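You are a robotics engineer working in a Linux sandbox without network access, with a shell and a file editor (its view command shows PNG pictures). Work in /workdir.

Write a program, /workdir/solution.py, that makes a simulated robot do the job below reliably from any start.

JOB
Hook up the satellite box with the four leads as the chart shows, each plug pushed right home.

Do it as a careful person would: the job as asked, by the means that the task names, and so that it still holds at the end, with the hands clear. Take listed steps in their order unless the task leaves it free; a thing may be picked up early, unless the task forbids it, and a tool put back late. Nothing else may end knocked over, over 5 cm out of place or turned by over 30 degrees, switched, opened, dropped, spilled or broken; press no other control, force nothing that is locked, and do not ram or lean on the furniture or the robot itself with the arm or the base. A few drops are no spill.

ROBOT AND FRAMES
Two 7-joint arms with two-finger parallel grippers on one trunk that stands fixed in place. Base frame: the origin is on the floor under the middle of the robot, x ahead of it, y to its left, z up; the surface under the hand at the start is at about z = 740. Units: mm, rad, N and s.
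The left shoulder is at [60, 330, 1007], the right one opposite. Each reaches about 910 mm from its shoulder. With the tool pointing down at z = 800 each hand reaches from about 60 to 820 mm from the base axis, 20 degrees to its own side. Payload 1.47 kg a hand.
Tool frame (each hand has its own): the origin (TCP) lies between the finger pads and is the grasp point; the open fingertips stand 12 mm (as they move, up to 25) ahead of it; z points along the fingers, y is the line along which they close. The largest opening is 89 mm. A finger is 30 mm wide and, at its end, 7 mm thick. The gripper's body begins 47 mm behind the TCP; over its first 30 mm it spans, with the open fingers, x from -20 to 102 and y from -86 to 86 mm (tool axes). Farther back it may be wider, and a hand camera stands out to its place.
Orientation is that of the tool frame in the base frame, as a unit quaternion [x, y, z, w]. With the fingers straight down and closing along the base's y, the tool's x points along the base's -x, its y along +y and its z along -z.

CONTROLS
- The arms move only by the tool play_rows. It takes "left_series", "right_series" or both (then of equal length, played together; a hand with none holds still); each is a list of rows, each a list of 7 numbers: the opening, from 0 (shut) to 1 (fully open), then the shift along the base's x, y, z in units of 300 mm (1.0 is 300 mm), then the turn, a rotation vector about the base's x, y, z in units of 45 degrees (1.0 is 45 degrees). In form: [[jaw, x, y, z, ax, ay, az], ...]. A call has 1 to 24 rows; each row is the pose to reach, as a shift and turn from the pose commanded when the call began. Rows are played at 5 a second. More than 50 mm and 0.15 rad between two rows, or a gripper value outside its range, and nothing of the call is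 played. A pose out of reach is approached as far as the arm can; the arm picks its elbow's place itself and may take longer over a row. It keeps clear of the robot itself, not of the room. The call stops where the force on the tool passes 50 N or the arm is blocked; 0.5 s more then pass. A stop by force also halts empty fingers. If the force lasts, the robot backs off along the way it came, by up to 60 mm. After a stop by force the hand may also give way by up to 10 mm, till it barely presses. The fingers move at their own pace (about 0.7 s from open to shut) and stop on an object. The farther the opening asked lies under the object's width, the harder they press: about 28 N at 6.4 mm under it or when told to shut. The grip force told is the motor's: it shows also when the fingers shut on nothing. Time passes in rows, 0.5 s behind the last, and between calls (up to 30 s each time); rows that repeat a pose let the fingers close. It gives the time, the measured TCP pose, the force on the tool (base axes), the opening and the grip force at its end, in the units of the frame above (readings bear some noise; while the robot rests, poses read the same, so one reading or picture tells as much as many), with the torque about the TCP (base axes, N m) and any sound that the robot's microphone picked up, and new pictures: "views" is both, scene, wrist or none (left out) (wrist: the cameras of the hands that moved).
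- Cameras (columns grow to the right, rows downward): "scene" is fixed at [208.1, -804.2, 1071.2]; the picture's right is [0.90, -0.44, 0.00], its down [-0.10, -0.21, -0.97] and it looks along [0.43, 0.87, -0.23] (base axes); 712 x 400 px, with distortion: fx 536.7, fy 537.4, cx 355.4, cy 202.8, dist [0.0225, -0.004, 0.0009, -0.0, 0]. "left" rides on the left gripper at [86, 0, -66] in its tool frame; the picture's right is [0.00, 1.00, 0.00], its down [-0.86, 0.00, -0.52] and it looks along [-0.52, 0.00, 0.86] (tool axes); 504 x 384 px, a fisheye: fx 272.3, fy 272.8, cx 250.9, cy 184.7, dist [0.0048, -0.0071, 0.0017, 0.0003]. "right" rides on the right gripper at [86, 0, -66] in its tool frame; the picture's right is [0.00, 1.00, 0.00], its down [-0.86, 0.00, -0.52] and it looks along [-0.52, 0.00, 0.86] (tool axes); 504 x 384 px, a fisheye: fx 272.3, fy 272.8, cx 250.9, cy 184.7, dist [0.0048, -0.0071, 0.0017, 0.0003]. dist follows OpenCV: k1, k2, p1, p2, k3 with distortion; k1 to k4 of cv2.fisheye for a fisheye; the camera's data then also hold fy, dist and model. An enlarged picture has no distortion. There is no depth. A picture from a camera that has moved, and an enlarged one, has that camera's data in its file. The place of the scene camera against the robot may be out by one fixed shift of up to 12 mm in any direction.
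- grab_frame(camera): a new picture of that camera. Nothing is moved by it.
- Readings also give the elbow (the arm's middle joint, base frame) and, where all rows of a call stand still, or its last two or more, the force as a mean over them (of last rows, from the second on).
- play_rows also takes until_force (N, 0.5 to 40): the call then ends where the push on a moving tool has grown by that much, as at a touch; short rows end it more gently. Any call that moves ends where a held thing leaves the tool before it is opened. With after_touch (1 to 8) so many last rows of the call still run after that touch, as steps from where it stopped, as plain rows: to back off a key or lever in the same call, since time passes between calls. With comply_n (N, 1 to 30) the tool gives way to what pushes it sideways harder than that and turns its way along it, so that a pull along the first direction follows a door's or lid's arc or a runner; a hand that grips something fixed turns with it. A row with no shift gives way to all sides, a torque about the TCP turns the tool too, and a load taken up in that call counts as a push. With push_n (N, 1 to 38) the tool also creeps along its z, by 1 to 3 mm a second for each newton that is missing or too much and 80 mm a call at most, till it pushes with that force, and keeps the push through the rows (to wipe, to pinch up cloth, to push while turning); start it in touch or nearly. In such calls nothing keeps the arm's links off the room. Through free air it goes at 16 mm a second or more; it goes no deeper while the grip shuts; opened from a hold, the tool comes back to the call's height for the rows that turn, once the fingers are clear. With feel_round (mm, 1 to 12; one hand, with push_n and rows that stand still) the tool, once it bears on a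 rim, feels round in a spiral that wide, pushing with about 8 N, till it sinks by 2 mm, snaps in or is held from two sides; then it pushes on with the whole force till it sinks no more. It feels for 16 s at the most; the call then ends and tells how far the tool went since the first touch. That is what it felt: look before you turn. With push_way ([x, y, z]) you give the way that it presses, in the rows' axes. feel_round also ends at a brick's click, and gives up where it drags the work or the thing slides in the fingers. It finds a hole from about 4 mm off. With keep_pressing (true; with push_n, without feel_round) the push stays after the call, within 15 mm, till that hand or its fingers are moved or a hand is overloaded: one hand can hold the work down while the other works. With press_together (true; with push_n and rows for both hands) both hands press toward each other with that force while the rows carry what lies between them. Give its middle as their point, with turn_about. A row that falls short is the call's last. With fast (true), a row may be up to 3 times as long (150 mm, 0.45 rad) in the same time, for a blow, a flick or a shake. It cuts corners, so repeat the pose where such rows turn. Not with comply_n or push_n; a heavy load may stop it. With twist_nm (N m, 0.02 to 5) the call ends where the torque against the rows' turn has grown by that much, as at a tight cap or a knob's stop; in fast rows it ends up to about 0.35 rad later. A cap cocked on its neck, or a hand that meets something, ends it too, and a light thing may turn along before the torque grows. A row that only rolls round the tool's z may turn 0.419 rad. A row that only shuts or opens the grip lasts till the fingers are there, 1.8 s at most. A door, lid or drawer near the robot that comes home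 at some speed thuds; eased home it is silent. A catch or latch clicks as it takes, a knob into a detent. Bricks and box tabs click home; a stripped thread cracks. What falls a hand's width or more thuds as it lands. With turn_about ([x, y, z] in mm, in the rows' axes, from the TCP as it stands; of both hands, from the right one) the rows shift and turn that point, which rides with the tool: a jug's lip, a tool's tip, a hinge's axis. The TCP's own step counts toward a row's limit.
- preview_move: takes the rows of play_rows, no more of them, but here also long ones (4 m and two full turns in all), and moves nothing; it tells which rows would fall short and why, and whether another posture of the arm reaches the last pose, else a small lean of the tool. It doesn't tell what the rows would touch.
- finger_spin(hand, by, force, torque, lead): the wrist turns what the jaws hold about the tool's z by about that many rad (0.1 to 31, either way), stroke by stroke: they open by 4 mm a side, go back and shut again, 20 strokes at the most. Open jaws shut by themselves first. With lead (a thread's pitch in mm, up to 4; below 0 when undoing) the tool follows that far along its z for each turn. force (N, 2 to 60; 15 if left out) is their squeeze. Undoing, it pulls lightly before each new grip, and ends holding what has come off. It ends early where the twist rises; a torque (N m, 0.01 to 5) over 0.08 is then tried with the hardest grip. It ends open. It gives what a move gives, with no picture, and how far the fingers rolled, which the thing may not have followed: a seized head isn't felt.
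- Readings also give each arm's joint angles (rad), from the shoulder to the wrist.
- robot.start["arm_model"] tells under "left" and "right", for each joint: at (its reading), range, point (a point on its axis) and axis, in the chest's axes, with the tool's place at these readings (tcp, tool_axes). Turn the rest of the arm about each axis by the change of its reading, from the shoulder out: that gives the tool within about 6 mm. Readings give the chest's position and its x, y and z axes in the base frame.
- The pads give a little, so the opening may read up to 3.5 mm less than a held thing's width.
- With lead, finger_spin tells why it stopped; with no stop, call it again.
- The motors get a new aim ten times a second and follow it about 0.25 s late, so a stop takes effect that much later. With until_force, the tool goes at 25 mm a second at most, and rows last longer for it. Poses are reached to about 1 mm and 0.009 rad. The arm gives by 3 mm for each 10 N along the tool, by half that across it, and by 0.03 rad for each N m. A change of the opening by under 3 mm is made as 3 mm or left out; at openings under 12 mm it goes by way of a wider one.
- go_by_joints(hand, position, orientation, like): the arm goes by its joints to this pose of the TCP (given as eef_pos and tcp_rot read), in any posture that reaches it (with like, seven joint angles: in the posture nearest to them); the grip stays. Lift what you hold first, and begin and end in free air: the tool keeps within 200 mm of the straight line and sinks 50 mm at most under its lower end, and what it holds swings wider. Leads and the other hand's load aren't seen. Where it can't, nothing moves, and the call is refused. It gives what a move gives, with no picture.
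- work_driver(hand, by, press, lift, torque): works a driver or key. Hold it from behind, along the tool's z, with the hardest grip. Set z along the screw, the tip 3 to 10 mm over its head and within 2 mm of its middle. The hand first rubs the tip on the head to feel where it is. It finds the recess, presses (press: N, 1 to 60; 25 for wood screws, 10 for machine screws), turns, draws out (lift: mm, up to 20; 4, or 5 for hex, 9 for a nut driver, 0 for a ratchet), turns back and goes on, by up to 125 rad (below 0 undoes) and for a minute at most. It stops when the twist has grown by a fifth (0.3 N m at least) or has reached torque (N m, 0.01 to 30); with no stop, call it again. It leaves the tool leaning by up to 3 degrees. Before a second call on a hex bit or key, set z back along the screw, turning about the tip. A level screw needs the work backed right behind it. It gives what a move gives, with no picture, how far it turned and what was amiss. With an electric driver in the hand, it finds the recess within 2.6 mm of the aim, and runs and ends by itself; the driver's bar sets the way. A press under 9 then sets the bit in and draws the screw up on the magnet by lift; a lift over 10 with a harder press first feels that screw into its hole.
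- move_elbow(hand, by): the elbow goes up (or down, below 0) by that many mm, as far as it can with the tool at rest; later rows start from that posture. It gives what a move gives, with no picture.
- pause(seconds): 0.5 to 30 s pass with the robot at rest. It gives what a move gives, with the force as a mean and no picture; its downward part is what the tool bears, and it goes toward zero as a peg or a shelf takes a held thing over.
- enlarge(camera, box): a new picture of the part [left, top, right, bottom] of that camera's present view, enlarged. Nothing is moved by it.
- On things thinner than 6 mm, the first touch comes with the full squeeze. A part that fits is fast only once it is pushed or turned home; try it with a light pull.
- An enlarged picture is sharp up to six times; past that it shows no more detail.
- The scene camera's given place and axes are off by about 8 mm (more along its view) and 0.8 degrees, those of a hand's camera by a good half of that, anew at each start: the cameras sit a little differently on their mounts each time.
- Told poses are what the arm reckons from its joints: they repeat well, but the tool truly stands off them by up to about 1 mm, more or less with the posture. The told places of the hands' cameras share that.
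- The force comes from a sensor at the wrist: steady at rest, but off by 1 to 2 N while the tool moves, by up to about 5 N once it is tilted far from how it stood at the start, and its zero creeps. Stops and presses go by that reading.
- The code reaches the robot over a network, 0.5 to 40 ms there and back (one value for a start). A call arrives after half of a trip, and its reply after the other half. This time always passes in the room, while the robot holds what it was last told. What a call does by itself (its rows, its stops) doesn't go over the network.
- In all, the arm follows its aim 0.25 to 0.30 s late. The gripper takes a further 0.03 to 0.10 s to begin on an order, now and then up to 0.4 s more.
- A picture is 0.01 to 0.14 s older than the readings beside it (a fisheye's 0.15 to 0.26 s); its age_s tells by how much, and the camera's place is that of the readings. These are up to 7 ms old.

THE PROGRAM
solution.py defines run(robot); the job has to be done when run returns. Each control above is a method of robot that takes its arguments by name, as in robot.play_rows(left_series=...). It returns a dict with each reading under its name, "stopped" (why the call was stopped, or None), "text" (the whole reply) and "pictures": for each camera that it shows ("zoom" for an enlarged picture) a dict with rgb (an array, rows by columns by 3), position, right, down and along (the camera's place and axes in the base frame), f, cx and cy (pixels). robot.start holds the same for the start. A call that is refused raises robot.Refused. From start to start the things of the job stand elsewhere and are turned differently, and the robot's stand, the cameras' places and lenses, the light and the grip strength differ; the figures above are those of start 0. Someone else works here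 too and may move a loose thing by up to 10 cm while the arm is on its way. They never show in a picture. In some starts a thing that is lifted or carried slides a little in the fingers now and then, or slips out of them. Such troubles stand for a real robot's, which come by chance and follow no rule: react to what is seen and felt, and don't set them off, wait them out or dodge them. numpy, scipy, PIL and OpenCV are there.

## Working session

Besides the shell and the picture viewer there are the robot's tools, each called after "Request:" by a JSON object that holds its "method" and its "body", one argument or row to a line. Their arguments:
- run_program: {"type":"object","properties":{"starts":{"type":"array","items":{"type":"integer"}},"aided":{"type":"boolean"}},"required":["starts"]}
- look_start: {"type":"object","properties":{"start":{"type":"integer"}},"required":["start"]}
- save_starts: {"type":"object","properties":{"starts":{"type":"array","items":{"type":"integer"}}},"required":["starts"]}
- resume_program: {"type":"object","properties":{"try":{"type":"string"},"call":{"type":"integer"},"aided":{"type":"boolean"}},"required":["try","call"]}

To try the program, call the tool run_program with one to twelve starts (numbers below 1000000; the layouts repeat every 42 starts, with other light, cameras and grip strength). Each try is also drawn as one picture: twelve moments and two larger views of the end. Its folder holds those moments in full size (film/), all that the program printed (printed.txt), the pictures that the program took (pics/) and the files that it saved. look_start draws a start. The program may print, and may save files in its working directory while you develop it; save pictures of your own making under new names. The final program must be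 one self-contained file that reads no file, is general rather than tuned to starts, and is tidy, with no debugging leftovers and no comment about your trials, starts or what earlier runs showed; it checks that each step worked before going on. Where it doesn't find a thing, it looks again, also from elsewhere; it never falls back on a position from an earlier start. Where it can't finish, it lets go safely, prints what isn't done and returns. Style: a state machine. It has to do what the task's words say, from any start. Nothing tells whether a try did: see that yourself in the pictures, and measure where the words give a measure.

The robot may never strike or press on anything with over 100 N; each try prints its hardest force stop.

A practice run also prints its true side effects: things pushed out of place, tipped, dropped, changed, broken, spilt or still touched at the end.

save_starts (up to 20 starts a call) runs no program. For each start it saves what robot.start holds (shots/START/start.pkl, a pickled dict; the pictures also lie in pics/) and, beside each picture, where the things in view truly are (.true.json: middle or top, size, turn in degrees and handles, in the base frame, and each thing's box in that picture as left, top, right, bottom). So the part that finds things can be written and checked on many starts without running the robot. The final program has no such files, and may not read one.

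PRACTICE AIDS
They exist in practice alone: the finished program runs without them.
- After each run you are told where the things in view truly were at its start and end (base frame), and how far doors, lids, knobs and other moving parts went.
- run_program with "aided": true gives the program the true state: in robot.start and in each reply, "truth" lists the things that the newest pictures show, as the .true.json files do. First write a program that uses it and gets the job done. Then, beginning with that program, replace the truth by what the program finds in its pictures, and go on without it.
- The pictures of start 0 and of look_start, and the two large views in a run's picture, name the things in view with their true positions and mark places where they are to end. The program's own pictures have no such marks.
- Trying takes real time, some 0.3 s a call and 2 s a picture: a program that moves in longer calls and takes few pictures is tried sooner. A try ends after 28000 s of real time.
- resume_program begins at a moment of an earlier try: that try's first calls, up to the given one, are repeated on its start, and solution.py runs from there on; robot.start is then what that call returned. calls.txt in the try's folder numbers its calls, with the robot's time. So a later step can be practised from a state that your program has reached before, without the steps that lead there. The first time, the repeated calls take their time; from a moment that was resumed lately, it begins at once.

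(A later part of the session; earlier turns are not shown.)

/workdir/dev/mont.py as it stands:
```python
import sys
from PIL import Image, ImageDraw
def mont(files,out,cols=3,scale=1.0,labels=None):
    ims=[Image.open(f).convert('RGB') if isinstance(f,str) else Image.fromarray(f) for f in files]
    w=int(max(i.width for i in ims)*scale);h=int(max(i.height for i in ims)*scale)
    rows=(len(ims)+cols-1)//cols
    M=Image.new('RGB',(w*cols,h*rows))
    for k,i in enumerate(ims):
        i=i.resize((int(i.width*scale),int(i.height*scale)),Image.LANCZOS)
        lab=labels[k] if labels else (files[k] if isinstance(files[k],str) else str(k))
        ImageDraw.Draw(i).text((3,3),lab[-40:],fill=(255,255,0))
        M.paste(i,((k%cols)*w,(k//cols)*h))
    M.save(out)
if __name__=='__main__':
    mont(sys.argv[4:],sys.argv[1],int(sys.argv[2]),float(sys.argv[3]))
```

View /workdir/v/a.png

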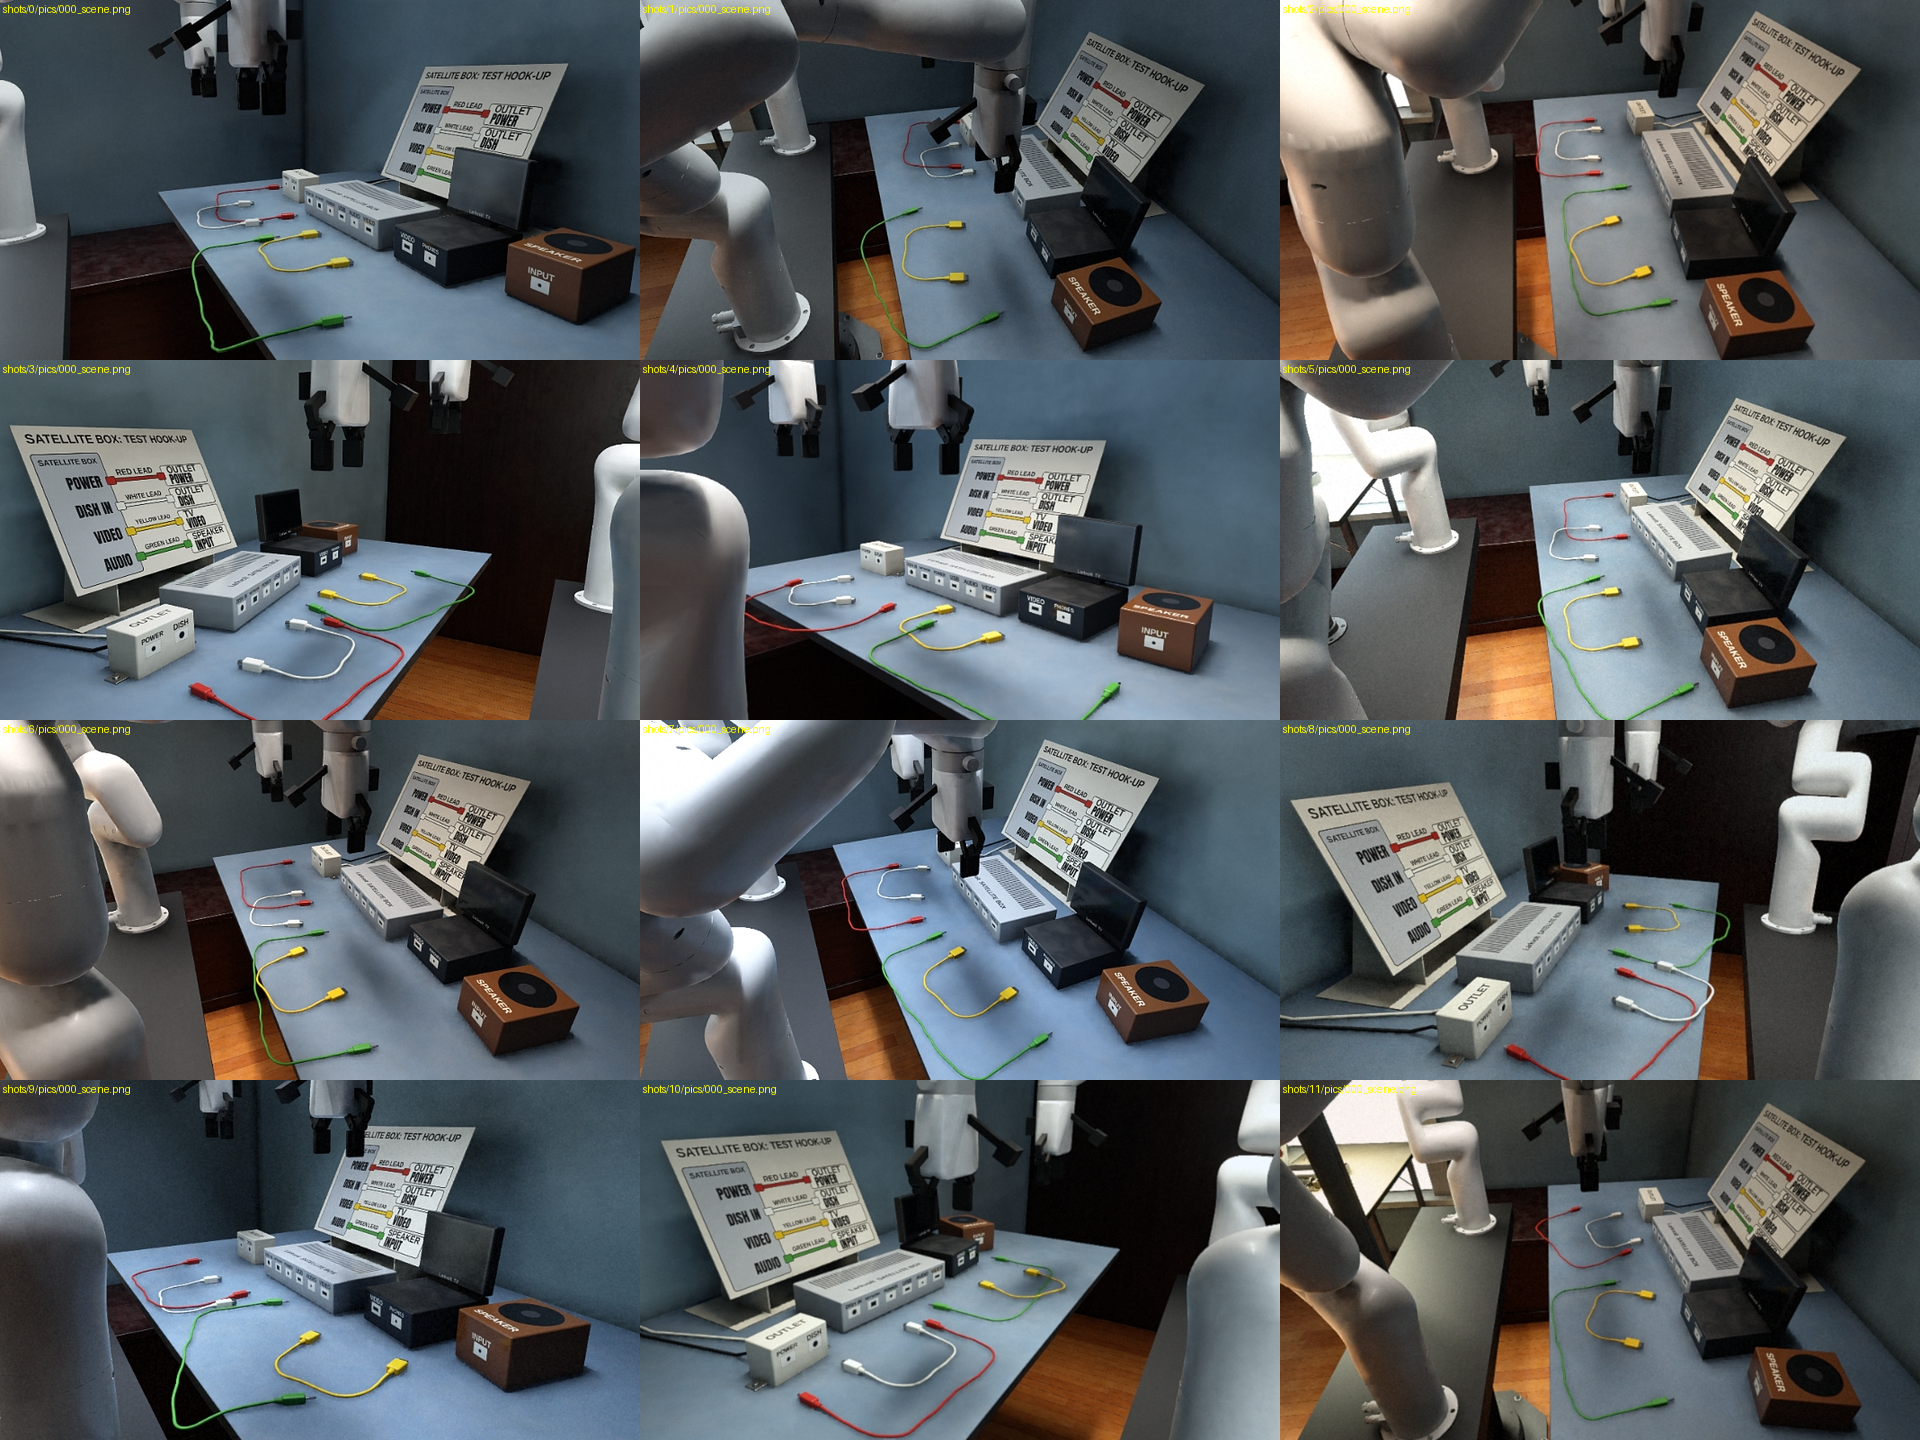

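View /workdir/v/b.png

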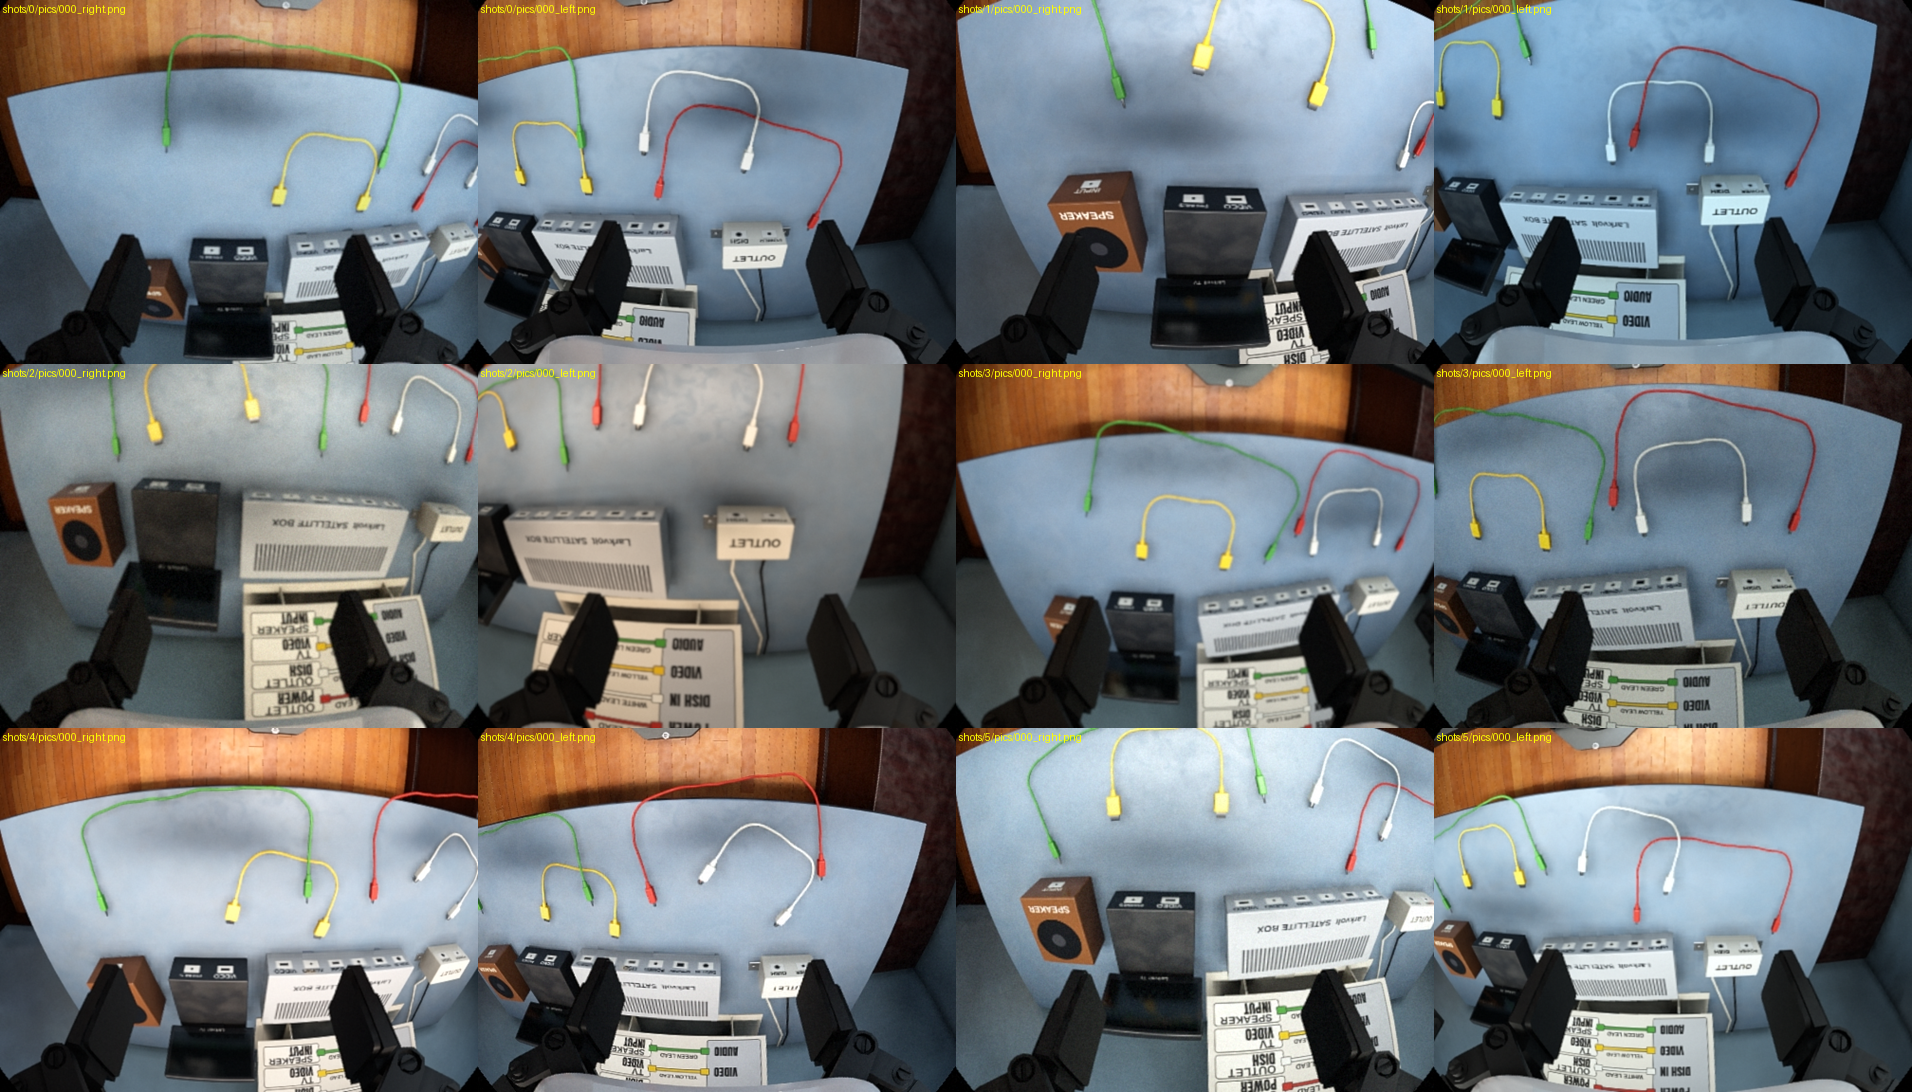

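```bash
cd /workdir; python3 dev/mont.py v/a.png 5 0.55 $(for i in $(seq 12 41); do echo shots/$i/pics/000_scene.png; done)
cat > dev/truth.py <<'E'
import json,pickle,numpy as np
def truth(i):
    out=[]
    for c in ('scene','left','right'):
        for t in json.load(open(f'/workdir/shots/{i}/pics/000_{c}.true.json'))['things']:
            if not any(o['name']==t['name'] and o.get('centre')==t.get('centre') for o in out): out.append(t)
    return out
def start(i): return pickle.load(open(f'/workdir/shots/{i}/start.pkl','rb'))
if __name__=='__main__':
  for i in list(range(46))+[84,85]:
    T=truth(i); s=start(i)
    line=f'{i:2d} '
    for t in T:
        if 'lead' in t['name']: continue
        n=t['name']
        line+=f"{n[0] if 'plug' in n else n[:3]}({t['centre'][0]:.0f},{t['centre'][1]:.0f},{t['yaw']+90:.0f}{'' if t['tilt'] in (0,90,89) else ',T%d'%t['tilt']}) "
    print(line,'z',min(t['foot_top_z'][0] for t in T if 'foot_top_z' in t))
E
python3 dev/truth.py; python3 -c "
import sys; sys.path.insert(0,'dev')
from truth import *
S=set()
for i in range(46):
    for t in truth(i):
        if 'size' in t: S.add((t['name'],tuple(t['size'])))
print(S)
for k in ('left_eef_pos','right_eef_pos','chest position','left_tcp_rot'):
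    a=np.array([start(i)[k] for i in range(46)]);print(k,a.min(0),a.max(0))
a=np.array([start(i)['arm_model']['left']['point'][0] for i in range(46)]);print(a.min(0),a.max(0))
for i in range(6):
  s=start(i)
  for c in ('left','right'):
    p=s['pictures'][c];print(p['position']-s[c+'_eef_pos'],p['along'],p['right'],p['f'],p['cx'],p['cy'],p['dist'],p['rgb'].shape)
"
```

```text
 0 r(685,458,-15) r(609,178,-15) w(553,321,-11,T88) w(521,166,-11) y(601,42,-5) y(583,-116,-6) g(515,56,-4) g(480,-289,-7) por(766,-200,0) sat(746,60,2)  z 740.0
 1 r(591,357,-16) r(513,77,-16) w(539,198,-1) w(536,38,-1) y(443,-168,-14) y(404,-323,-14) g(356,-90,14) g(442,-429,12) por(672,-309,-3) spe(635,-474,4) sat(686,-39,-1)  z 740.0
 2 r(412,495,-6) r(380,206,-6) w(421,431,-12) w(387,275,-12) y(389,19,11) y(420,-138,11) g(439,137,0) g(442,-213,0) por(588,-109,-5) sat(604,152,-2) spe(573,-283,-2) hoo(825,220,0)  z 740.0
 3 r(536,333,-8) r(494,46,-8) w(518,245,7) w(538,86,7) y(570,-88,-9) y(545,-246,-9) g(555,-3,-18) g(449,-337,-18) sat(719,18,8)  z 740.0
 4 r(488,368,11) r(542,83,11) w(585,315,-32) w(500,180,-32) y(617,0,-13) y(582,-156,-13) g(540,-37,5,T88) g(566,-386,4) por(766,-200,0)  z 739.0
 5 r(606,535,-5) r(578,246,-5) w(509,309,-15) w(467,154,-15) y(491,9,0) y(491,-151,0) g(465,67,15) g(558,-270,15) por(721,-101,-1) sat(709,174,5) spe(679,-264,0)  z 740.0
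 6 r(513,533,-8) r(473,246,-12) w(469,305,-16) w(411,157,-20) y(381,43,9) y(408,-115,9) g(455,97,-9) g(399,-248,-9) por(702,-101,-1) sat(673,156,-3) spe(664,-292,-7)  z 740.0
 7 r(430,303,-5) r(402,14,-5) w(504,254,-26) w(434,110,-26) y(445,-137,15) y(488,-292,16) g(427,-62,10) g(489,-407,10) sat(627,2,-2) por(666,-250,0) spe(698,-432,-12)  z 740.0
 8 r(486,320,-18) r(392,46,-19) w(367,154,-18) w(320,0,-17) y(418,-177,16) y(462,-331,16) g(424,-37,-14) g(339,-376,-14) por(617,-246,-1) sat(610,18,2) spe(644,-441,-20) hoo(814,64,2)  z 740.0
 9 r(407,425,1) r(413,137,5) w(394,257,-8) w(365,102,-6) y(430,-112,21) y(489,-261,21) g(456,63,-23) g(322,-260,-23) por(634,-163,-5) sat(598,107,0) spe(652,-340,-10) hoo(811,165,-1)  z 740.0
10 r(563,397,-5) r(539,108,-5) w(567,301,-3) w(560,141,-3) y(540,-127,-16) y(480,-264,-12,T88) g(573,31,6) g(595,-318,3) por(716,-200,0) sat(720,59,-8) spe(740,-383,-27)  z 740.0
11 r(375,384,26) r(500,122,26) w(503,327,12) w(536,171,12) y(520,-61,-23) y(458,-209,-23) g(441,-5,7) g(486,-352,7) sat(678,69,5) por(670,-192,3)  z 740.0
12 r(513,383,3) r(530,94,3) w(424,161,18,T88) w(470,8,17) y(455,-128,37) y(551,-255,37) g(489,-39,11) g(554,-383,11) por(721,-244,-3) sat(707,15,4) spe(671,-408,-2)  z 740.0
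13 r(630,395,-12) r(569,111,-12) w(582,309,-2) w(577,149,-1) y(557,-100,19) y(609,-251,19) g(615,-33,-12) g(543,-376,-12)  z 740.0
14 r(568,266,-25,T88) r(439,9,-27) w(617,355,0) w(618,195,1) y(506,18,19) y(557,-133,19) g(552,-22,-1) g(548,-372,-1) por(752,-208,-5) spe(741,-375,-3)  z 740.0
15 r(613,505,-22) r(503,237,-22) w(569,442,13) w(604,285,13) y(575,11,22) y(634,-137,22) g(529,115,12) g(603,-227,12)  z 740.0
16 r(559,311,8) r(600,23,8) w(524,169,-4) w(514,9,-4) y(613,-121,-18) y(564,-273,-18) g(585,-27,8) g(631,-374,8) por(782,-258,0)  z 740.0
17 r(597,322,-1) r(590,33,-1) w(636,242,-13) w(600,86,-13) y(575,-102,-2) y(569,-262,-2) g(482,-12,2) g(484,-356,-1)  z 740.0
18 r(496,367,-8) r(454,81,-8) w(511,323,-18) w(462,171,-18) y(427,-65,22) y(503,-203,25) g(458,-5,24) g(582,-332,20) por(639,-200,-2) sat(657,67,5) spe(720,-371,6)  z 740.0
19 r(447,307,0) r(445,16,-1) w(395,269,-12) w(368,113,-14) y(361,-118,16) y(405,-272,16) g(399,-48,-1) g(390,-398,-1) sat(577,6,-1) por(615,-250,0)  z 740.0
20 r(568,332,-9) r(521,54,-7) w(503,160,13) w(539,4,13) y(490,-124,3) y(500,-284,4) g(439,-37,1) g(434,-381,-2) sat(705,22,11)  z 740.0
21 r(457,289,8) r(498,2,8) w(472,219,17) w(518,66,17) y(490,-190,19) y(542,-342,19) g(534,-56,-7) g(490,-403,-7) sat(733,-38,1)  z 740.0
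22 r(547,377,4) r(566,88,-1) w(539,299,-20) w(475,150,-21) y(514,-99,-35) y(422,-230,-35) g(394,20,20) g(513,-309,20) por(715,-209,1) sat(703,61,5)  z 740.0
23 r(391,304,16) r(472,25,16) w(360,121,10) w(387,-36,10) y(435,-188,-14) y(397,-343,-14) g(375,-82,10) g(438,-426,10) por(646,-308,-1) sat(632,-43,5) spe(645,-495,-11)  z 740.0
24 r(619,427,-3) r(603,137,-3) w(631,330,-34) w(541,197,-34) y(490,61,17) y(538,-91,17) g(589,46,-7) g(546,-302,-7) por(756,-153,-2) sat(762,110,-5)  z 740.0
25 r(532,307,-12) r(472,24,-12) w(446,282,23) w(508,135,23) y(448,-161,0) y(449,-321,0) g(483,-101,0) g(485,-451,0) sat(666,9,2)  z 740.0
26 r(595,451,-6) r(565,163,-6) w(571,361,15) w(614,207,15) y(595,90,-21) y(537,-59,-21) g(594,8,1) g(602,-342,1)  z 740.0
27 r(526,389,-16) r(444,110,-16) w(596,323,-10) w(568,165,-10) y(521,28,11,T88) y(516,-136,7,T88) g(615,125,2) g(627,-225,2)  z 740.0
28 r(426,552,14) r(495,270,14) w(352,292,1) w(357,130,3,T88) y(403,15,-21) y(328,-126,-23) g(442,141,-7) g(396,-207,-8) por(603,-102,-5) sat(626,157,1) spe(675,-279,-9) hoo(810,183,0)  z 740.0
29 r(422,313,-1) r(413,27,9,T86) w(486,253,-22) w(427,104,-22) y(474,-156,-8) y(452,-315,-8) g(446,-21,-21) g(314,-346,-22) por(614,-249,0) sat(633,11,3) hoo(821,38,0) spe(640,-450,-14)  z 739.0
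30 r(592,433,-4) r(561,147,-2) w(485,352,27,T88) w(550,207,27) y(553,8,-4) y(537,-148,-5) g(583,75,6) g(611,-274,4) por(758,-156,-1) sat(752,118,7) spe(818,-332,-2)  z 740.0
31 r(612,384,-7) r(574,96,-7) w(595,270,18) w(644,118,18) y(604,-177,2) y(608,-337,2) g(647,-76,-1) g(640,-426,-1)  z 740.0
32 r(449,370,-2) r(439,81,-2) w(400,318,19) w(453,167,19) y(500,-49,6) y(517,-208,6) g(456,7,14) g(542,-332,14) por(662,-203,-7) sat(648,70,6) spe(725,-378,-4)  z 740.0
33 r(540,348,-17) r(454,71,-17) w(581,291,-29) w(504,151,-29) y(488,-174,18) y(561,-314,21) g(502,-80,20) g(621,-409,16) por(716,-250,0) sat(679,10,2)  z 740.0
34 r(452,317,3) r(468,27,3) w(402,275,24) w(466,129,24) y(381,-102,24) y(446,-248,24) g(464,-29,-5) g(435,-377,-5) por(575,-253,-4) sat(609,17,5) spe(599,-434,0)  z 740.0
35 r(451,431,8) r(427,144,0) w(404,219,-22) w(339,74,-25) y(455,-126,-16) y(412,-280,-16) g(382,-44,10) g(440,-390,10) sat(608,76,6) por(640,-193,-1)  z 740.0
36 r(489,471,7) r(524,183,7) w(513,379,-18) w(463,227,-18) y(532,70,6) y(550,-89,6) g(437,106,4) g(448,-237,0) por(725,-147,-5) spe(673,-318,-1) sat(700,128,13)  z 740.0
37 r(460,322,-1) r(457,32,-2) w(482,93,-36) w(384,-34,-34) y(518,-61,-16) y(473,-214,-16) g(503,-123,8) g(550,-465,10) sat(670,-30,7) por(670,-295,-3)  z 740.0
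38 r(637,386,3) r(654,96,3) w(585,329,21) w(642,179,21) y(630,-64,-20) y(576,-214,-20) g(624,25,-1) g(615,-325,-1)  z 740.0
39 r(590,355,-22) r(483,85,-22) w(514,324,33) w(600,190,33) y(533,-89,-6) y(516,-249,-6) g(548,-9,-13) g(466,-350,-13) sat(749,62,-4)  z 740.0
40 r(493,441,-1) r(490,151,1) w(471,263,-25) w(400,120,-26) y(443,6,15) y(486,-148,16) g(493,111,5) g(525,-238,5) por(666,-150,0) sat(626,111,-2) spe(695,-335,-12)  z 740.0
41 r(509,344,2) r(518,54,2) w(613,297,-38) w(515,171,-38) y(619,-34,-14) y(580,-189,-14) g(549,-3,-3) g(531,-352,-3)  z 740.0
42 r(685,458,-15) r(609,178,-15) w(553,321,-11,T88) w(521,166,-11) y(601,42,-5) y(583,-116,-6) g(515,56,-4) g(480,-289,-7) sat(746,60,2) por(766,-200,0)  z 740.0
43 r(591,357,-16) r(513,77,-16) w(539,198,-1) w(536,38,-1) y(443,-168,-14) y(404,-323,-14) g(356,-90,14) g(442,-429,12) por(672,-309,-3) sat(686,-39,-1) spe(635,-474,4)  z 740.0
44 r(412,495,-6) r(380,206,-6) w(421,431,-12) w(387,275,-12) y(389,18,11) y(420,-138,11) g(439,137,0) g(442,-213,0) por(588,-109,-5) sat(604,152,-2) spe(573,-284,-2)  z 740.0
45 r(536,333,-8) r(494,46,-8) w(518,245,7) w(538,86,7) y(570,-88,-9) y(545,-246,-9) g(555,-3,-18) g(449,-337,-18) por(736,-262,-2)  z 740.0
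84 r(685,458,-15) r(609,178,-15) w(553,321,-11,T88) w(521,166,-11) y(601,42,-5) y(583,-116,-6) g(515,56,-4) g(480,-289,-7) por(766,-200,0)  z 740.0
85 r(591,357,-16) r(513,77,-16) w(539,198,-1) w(536,38,-1) y(443,-168,-14) y(404,-323,-14) g(356,-90,14) g(442,-429,12) por(672,-309,-3) spe(635,-474,4) sat(686,-39,-1)  z 740.0
{('red plug', (13.0, 13.0, 50.0)), ('speaker', (110.0, 140.0, 80.0)), ('portable television', (170.0, 163.0, 190.0)), ('white plug', (15.0, 15.0, 49.0)), ('yellow plug', (21.0, 12.0, 49.0)), ('hook-up chart', (420.0, 170.0, 337.0)), ('green plug', (12.0, 12.0, 54.0)), ('satellite box', (300.0, 150.0, 64.0))}
left_eef_pos [ 365.7   63.9 1006. ] [ 482.6  419.  1113. ]
right_eef_pos [ 347.6 -334.6 1004.5] [ 5.2570e+02 -2.0000e-01  1.1134e+03]
chest position [-2.0000e-01 -2.0000e-01  1.0068e+03] [2.0000e-01 2.0000e-01 1.0072e+03]
left_tcp_rot [-0.002  1.    -0.001 -0.001] [0.002 1.    0.001 0.002]
[ 60. 330.   0.] [ 60. 330.   0.]
[-86.   -0.2  65.9] [ 0.5171  0.0011 -0.856 ] [0.001 1.    0.002] 272.3 250.9 184.7 [ 0.0048 -0.0071  0.0017  0.0003] (384, 504, 3)
[-87.1  -0.2  66.6] [ 0.5178  0.0016 -0.8555] [5.0e-04 1.0e+00 2.2e-03] 272.3 250.9 184.7 [ 0.0048 -0.0071  0.0017  0.0003] (384, 504, 3)
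[-86.1  -0.2  66.3] [ 5.153e-01 -4.000e-04 -8.570e-01] [-4.e-04  1.e+00 -7.e-04] 272.3 250.9 184.7 [ 0.0048 -0.0071  0.0017  0.0003] (384, 504, 3)
[-87.2  -0.2  67. ] [ 5.150e-01 -6.000e-04 -8.572e-01] [-0.0015  1.     -0.0016] 272.3 250.9 184.7 [ 0.0048 -0.0071  0.0017  0.0003] (384, 504, 3)
[-86.   -0.1  66.1] [ 5.182e-01  5.000e-04 -8.552e-01] [-1.4e-03  1.0e+00 -3.0e-04] 272.3 250.9 184.7 [ 0.0048 -0.0071  0.0017  0.0003] (384, 504, 3)
[-87.3  -0.3  66.8] [ 5.171e-01  5.000e-04 -8.560e-01] [8.0e-04 1.0e+00 1.2e-03] 272.3 250.9 184.7 [ 0.0048 -0.0071  0.0017  0.0003] (384, 504, 3)
[-85.9  -0.4  66.2] [ 0.5181  0.002  -0.8553] [-4.8e-03  1.0e+00 -6.0e-04] 272.3 250.9 184.7 [ 0.0048 -0.0071  0.0017  0.0003] (384, 504, 3)
[-87.3  -0.2  67. ] [ 5.173e-01 -7.000e-04 -8.558e-01] [-2.e-04  1.e+00 -1.e-03] 272.3 250.9 184.7 [ 0.0048 -0.0071  0.0017  0.0003] (384, 504, 3)
[-86.   -0.3  66.2] [ 5.186e-01  3.000e-04 -8.550e-01] [-6.e-04  1.e+00  0.e+00] 272.3 250.9 184.7 [ 0.0048 -0.0071  0.0017  0.0003] (384, 504, 3)
[-86.8  -0.5  66.9] [ 0.5181  0.0016 -0.8553] [-8.0e-04  1.0e+00  1.4e-03] 272.3 250.9 184.7 [ 0.0048 -0.0071  0.0017  0.0003] (384, 504, 3)
[-85.7  -0.3  66. ] [ 0.5155 -0.0016 -0.8569] [ 0.0012  1.     -0.0011] 272.3 250.9 184.7 [ 0.0048 -0.0071  0.0017  0.0003] (384, 504, 3)
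[-87.5  -0.1  66.9] [ 0.5171 -0.0028 -0.856 ] [ 0.0023  1.     -0.0019] 272.3 250.9 184.7 [ 0.0048 -0.0071  0.0017  0.0003] (384, 504, 3)
```

View /workdir/v/a.png

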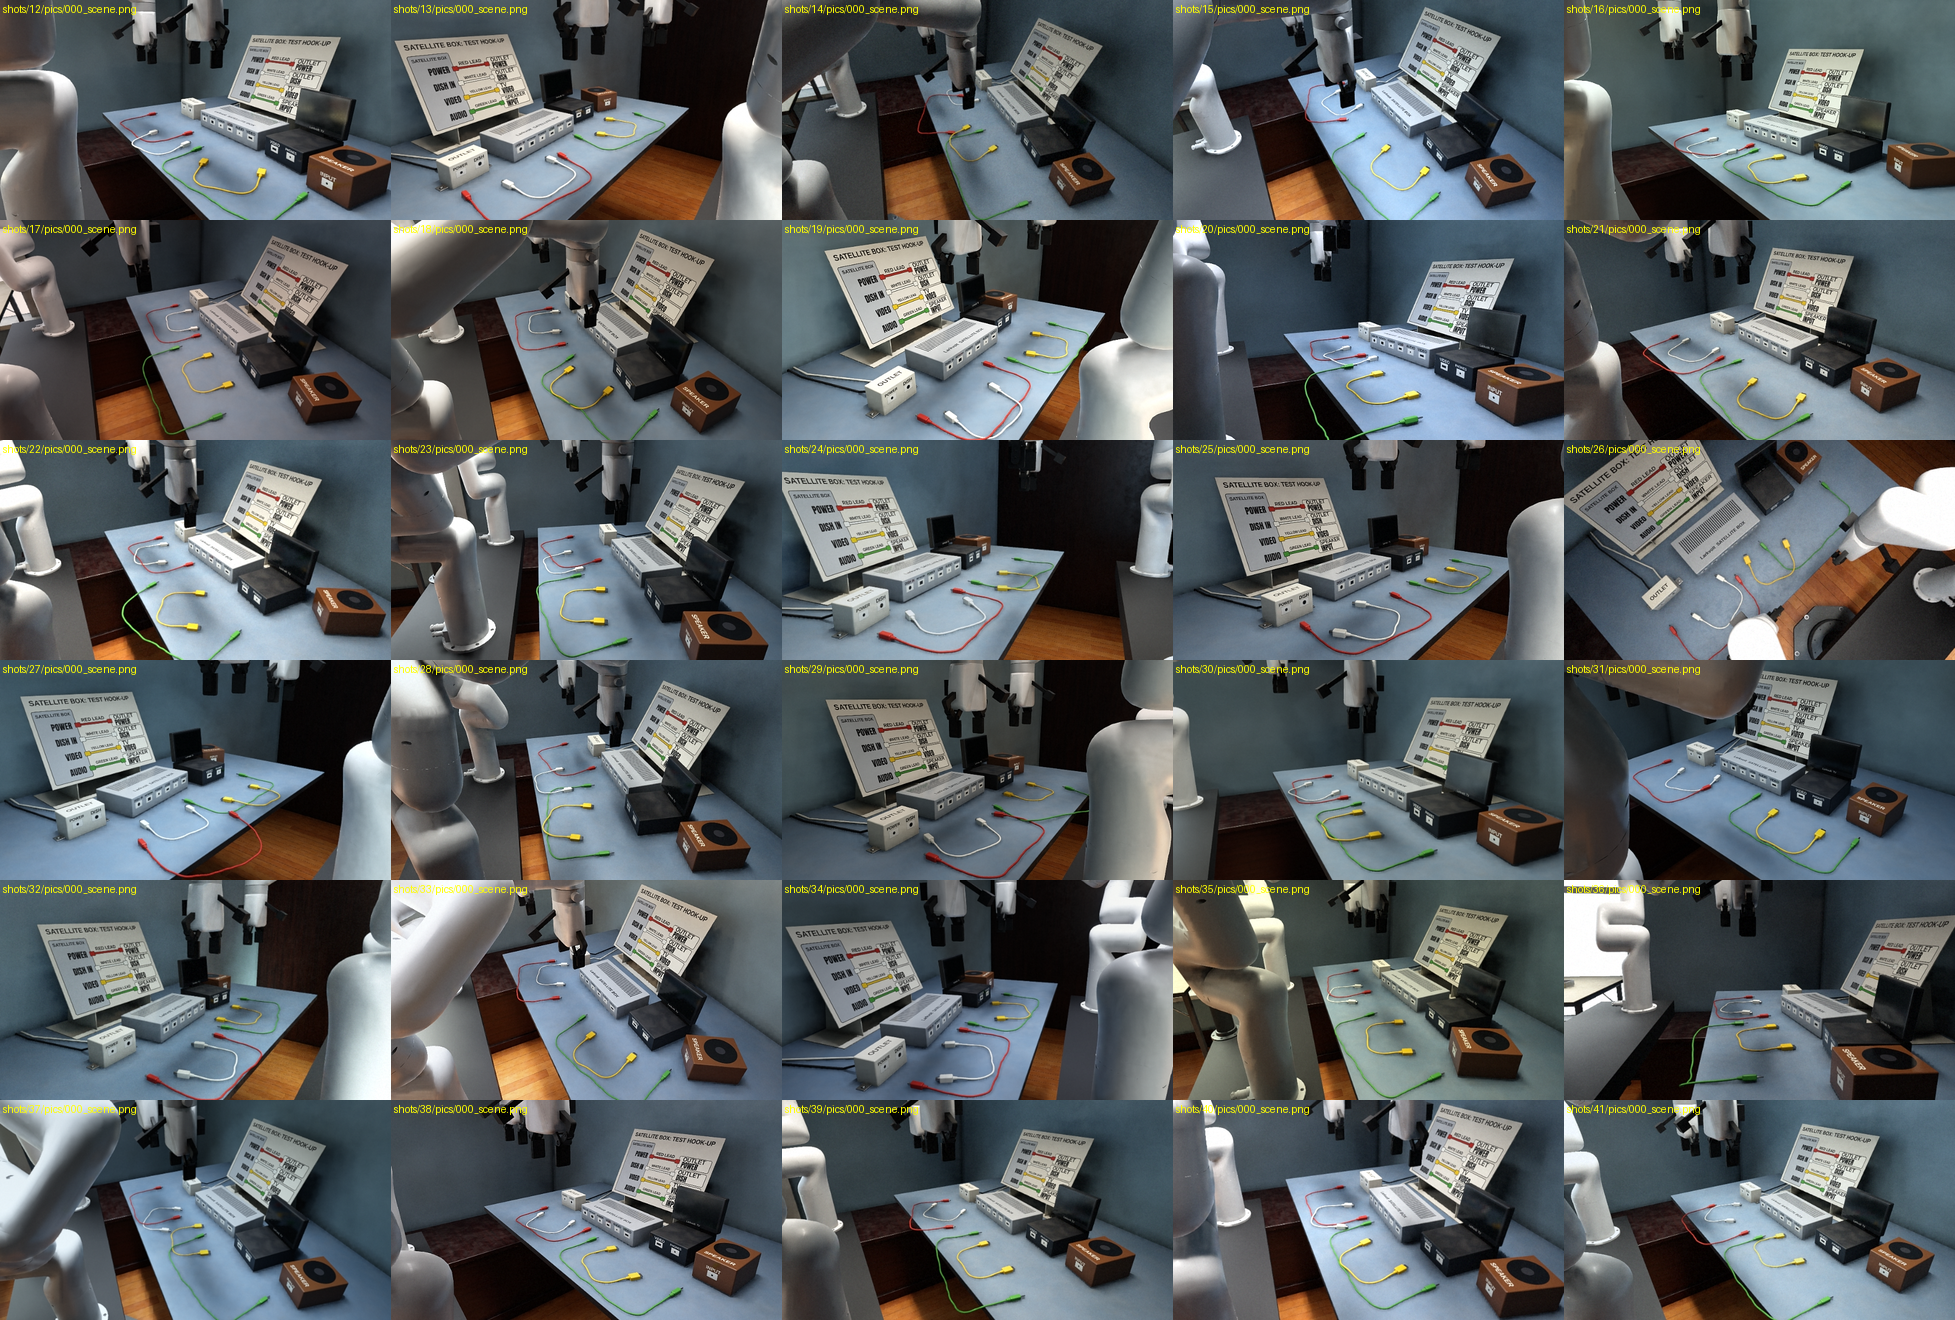

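```bash
cd /workdir; cat > dev/base0.py <<'E'
import numpy as np, pickle, cv2, time
from scipy.spatial.transform import Rotation as Rot
DOWN=Rot.from_quat([0,1,0,0])
def ori(yaw=0,tilt=0):
    return Rot.from_euler('z',yaw,degrees=True)*Rot.from_euler('y',-tilt,degrees=True)*DOWN
class B:
    def __init__(s,robot):
        s.r=robot; s.last=robot.start; s.jaw={h:robot.start[h+'_grip_width']/89 for h in ('left','right')}; s.log=[]
    def pose(s,h): return np.array(s.last[h+'_eef_pos']),Rot.from_quat(s.last[h+'_tcp_rot'])
    def move(s,h,p=None,R=None,jaw=None,step=40,hold=1,**kw):
        p0,R0=s.pose(h)
        p=p0 if p is None else np.array(p,float); R=R0 if R is None else R
        if jaw is not None: s.jaw[h]=jaw/89
        rv=(R*R0.inv()).as_rotvec(); d=p-p0
        n=int(max(1,np.ceil(np.linalg.norm(d)/step),np.ceil(np.linalg.norm(rv)/0.12)))
        rows=[[min(1,s.jaw[h]),*(d*k/n/300),*(rv*k/n/(np.pi/4))] for k in list(range(1,n+1))+[n]*hold]
        r=s.r.play_rows(**{h+'_series':[[float(v) for v in x] for x in rows]},**kw)
        s.last={**s.last,**r}
        print(h,'->',np.round(p,1),'got',r[h+'_eef_pos'],'F',r[h+'_force'],'w',r[h+'_grip_width'],r['stopped'])
        return r
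    def pic(s,h,tag,box=None):
        r=s.r.grab_frame(camera=h) if box is None else s.r.enlarge(camera=h,box=[int(v) for v in box])
        s.log.append((tag,h,r,{k:v for k,v in s.last.items() if k!='pictures'}))
        return r
    def save(s): pickle.dump(s.log,open('log.pkl','wb'))
E
cat dev/base0.py > solution.py; cat >> solution.py <<'E'
def run(robot):
    b=B(robot)
    print([a for a in dir(robot) if not a.startswith('_')])
    r=b.pic('scene','chart',[420,60,640,230]); print(r['text']); print({k:(v if k!='rgb' else v.shape) for k,v in r['pictures']['zoom'].items()}); print(r.keys())
    r=b.move('right',[600,-200,880],ori(0,45)); print(r['text']); print(r.keys())
    r=b.pic('right','tv'); print(r['text'])
    r=b.pic('right','tvz',[150,60,350,210]);print({k:(v if k!='rgb' else v.shape) for k,v in r['pictures']['zoom'].items()})
    b.move('right',[600,-380,880],ori(0,45))
    b.pic('right','sp');b.pic('right','spz',[150,60,350,210])
    b.move('left',[580,60,880],ori(0,45))
    b.pic('left','box');b.pic('left','boxz',[50,60,250,210]);b.pic('left','boxz',[250,60,450,210])
    b.move('left',[600,340,880],ori(0,45))
    b.pic('left','out');b.pic('left','outz',[150,60,350,210])
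    for h,x,y in (('left',685,458),('left',553,321),('right',583,-116),('right',480,-289)):
        b.move(h,[x,y,830],ori(0,0))
        b.pic(h,'p');b.pic(h,'pz',[190,135,314,235])
    b.save()
E
```

```text
(no output)
```

Request:
{"method": "run_program", "body": {
  "starts": [0],
  "aided": true
}}

```text
start 0: the program ran to its end; ended at 19 s after 26 calls; force stops 0; side effects: none; picture: runs/004_start0/film.png
truly, at the start (base frame, mm): red lead middle [531.0, 350.0, 742.0]; red plug middle [685.0, 458.0, 746.0], turned -105.0 degrees; red plug middle [609.0, 178.0, 746.0], turned -105.0 degrees; white lead middle [455.0, 260.0, 744.0]; white plug middle [553.0, 321.0, 748.0], turned -101.0 degrees; white plug middle [521.0, 166.0, 747.0], turned -101.0 degrees; yellow lead middle [510.0, -28.0, 743.0]; yellow plug middle [601.0, 42.0, 746.0], turned -95.0 degrees; yellow plug middle [583.0, -116.0, 746.0], turned -96.0 degrees; green lead middle [379.0, -105.0, 717.0]; green plug middle [515.0, 56.0, 748.0], turned -94.0 degrees; green plug middle [480.0, -289.0, 748.0], turned -97.0 degrees; portable television middle [766.0, -200.0, 835.0], turned -90.0 degrees; satellite box middle [746.0, 60.0, 772.0], turned -88.0 degrees
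truly, at the end (base frame, mm): red lead middle [531.0, 350.0, 742.0]; red plug middle [685.0, 458.0, 746.0], turned -105.0 degrees; red plug middle [609.0, 178.0, 746.0], turned -105.0 degrees; white lead middle [455.0, 260.0, 744.0]; white plug middle [553.0, 321.0, 748.0], turned -101.0 degrees; white plug middle [521.0, 166.0, 747.0], turned -101.0 degrees; yellow lead middle [510.0, -28.0, 743.0]; yellow plug middle [601.0, 42.0, 746.0], turned -95.0 degrees; yellow plug middle [583.0, -116.0, 746.0], turned -96.0 degrees; green lead middle [379.0, -105.0, 717.0]; green plug middle [515.0, 56.0, 748.0], turned -94.0 degrees; green plug middle [480.0, -289.0, 748.0], turned -97.0 degrees; portable television middle [766.0, -200.0, 835.0], turned -90.0 degrees; satellite box middle [746.0, 60.0, 772.0], turned -88.0 degrees; speaker middle [826.0, -368.0, 780.0], turned -83.0 degrees
 and cy of its own
{'position': array([ 208.1, -804.2, 1071.2]), 'right': array([ 0.8987, -0.4386,  0.    ]), 'down': array([-0.1005, -0.2059, -0.9734]), 'along': array([ 0.4269,  0.8748, -0.2291]), 'f': 1258.7, 'cx': -51.6, 'cy': 334.0, 'age_s': 0.099, 'rgb': (398, 712, 3)}
dict_keys(['stopped', 'text', '2.35 times; it has an f, cx and cy of its own', 'truth', 'pictures'])
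right -> [ 600. -200.  880.] got [599.5, -200.3, 880.1] F [0.1, -0.6, -0.4] w 88.8 None
clock: 2.3
left_eef_pos: [457.4, 274.9, 1027.8]
left_tcp_rot: [0.0, 1.0, 0.0, 0.0]
left_force: [0.2, -0.1, 0.2]
left_ft_torque: [0.01, 0.02, -0.01]
left_grip_width: 88.8
left_grip_force: 0.1
left_joint angles: [1.213, -0.459, -0.897, 2.122, -0.365, 1.335, -2.684]
left_elbow: [63.2, 438.1, 1283.9]
right_eef_pos: [599.5, -200.3, 880.1]
right_tcp_rot: [0.002, 0.924, 0.0, 0.382]
right_force: [0.1, -0.6, -0.4]
right_ft_torque: [0.05, -0.01, 0.08]
right_grip_width: 88.8
right_grip_force: 0.0
right_joint angles: [1.344, 0.532, -1.281, 2.381, -0.916, -0.36, -1.813]
right_elbow: [145.8, -184.1, 1252.0]
right joints allow a turn about the tool's z of: [6.283, -2.443]
chest position: [0.1, 0.1, 1007.0]
chest axes: [[1.0, 0.0, 0.0], [0.0, 1.0, 0.0], [0.0, 0.0, 1.0]]
dict_keys(['stopped', 'text', 'clock', 'left_eef_pos', 'left_tcp_rot', 'left_force', 'left_ft_torque', 'left_grip_width', 'left_grip_force', 'left_joint angles', 'left_elbow', 'right_eef_pos', 'right_tcp_rot', 'right_force', 'right_ft_torque', 'right_grip_width', 'right_grip_force', 'right_joint angles', 'right_elbow', "right joints allow a turn about the tool's z of", 'chest position', 'chest axes', 'truth', 'pictures'])
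taken
{'position': array([ 490.9, -200.2,  865.9]), 'right': array([0.0054, 1.    , 0.0046]), 'down': array([ 0.2414, -0.0057,  0.9704]), 'along': array([ 0.9704, -0.0041, -0.2414]), 'f': 606.1, 'cx': 254.3, 'cy': 379.2, 'age_s': 0.186, 'rgb': (504, 504, 3)}
right -> [ 600. -380.  880.] got [600.4, -380.2, 879.9] F [0.0, -0.2, 0.0] w 88.8 None
left -> [580.  60. 880.] got [579.8, 60.4, 879.8] F [0.3, 0.3, 0.2] w 88.8 None
left -> [600. 340. 880.] got [599.7, 340.5, 879.9] F [0.4, 0.3, 0.2] w 88.8 None
left -> [685. 458. 830.] got [684.9, 457.4, 829.5] F [0.1, 0.0, 0.0] w 88.8 None
left -> [553. 321. 830.] got [553.1, 320.7, 830.6] F [0.2, 0.0, 0.2] w 88.8 None
right -> [ 583. -116.  830.] got [583.2, -116.0, 829.4] F [-0.5, 0.0, -0.1] w 88.8 None
right -> [ 480. -289.  830.] got [479.9, -289.0, 830.6] F [0.1, -0.2, 0.0] w 88.8 None
```

```bash
cd /workdir; ls runs/004_start0 runs/004_start0/pics; cat runs/004_start0/calls.txt | head; python3 dev/mont.py v/a.png 4 0.95 $(ls runs/004_start0/pics/*.png | tail -n +2 | head -9);  python3 dev/mont.py v/b.png 4 0.95 $(ls runs/004_start0/pics/*.png | tail -8)
```

```text
runs/004_start0:
calls.txt
film
film.png
log.pkl
pics
printed.txt
solution.py

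runs/004_start0/pics:
000_left.json
000_left.png
000_right.json
000_right.png
000_scene.json
000_scene.png
001_zoom.json
001_zoom.png
003_right.json
003_right.png
004_zoom.json
004_zoom.png
006_right.json
006_right.png
007_zoom.json
007_zoom.png
010_left.json
010_left.png
011_zoom.json
011_zoom.png
012_zoom.json
012_zoom.png
014_left.json
014_left.png
015_zoom.json
015_zoom.png
018_left.json
018_left.png
019_zoom.json
019_zoom.png
021_left.json
021_left.png
022_zoom.json
022_zoom.png
024_right.json
024_right.png
025_zoom.json
025_zoom.png
028_right.json
028_right.png
029_zoom.json
029_zoom.png
1 0.1 s enlarge
2 2.3 s play_rows
3 2.3 s grab_frame
4 2.4 s enlarge
5 4.3 s play_rows
6 4.3 s grab_frame
7 4.3 s enlarge
8 6.8 s play_rows
9 6.9 s grab_frame
10 6.9 s enlarge
```

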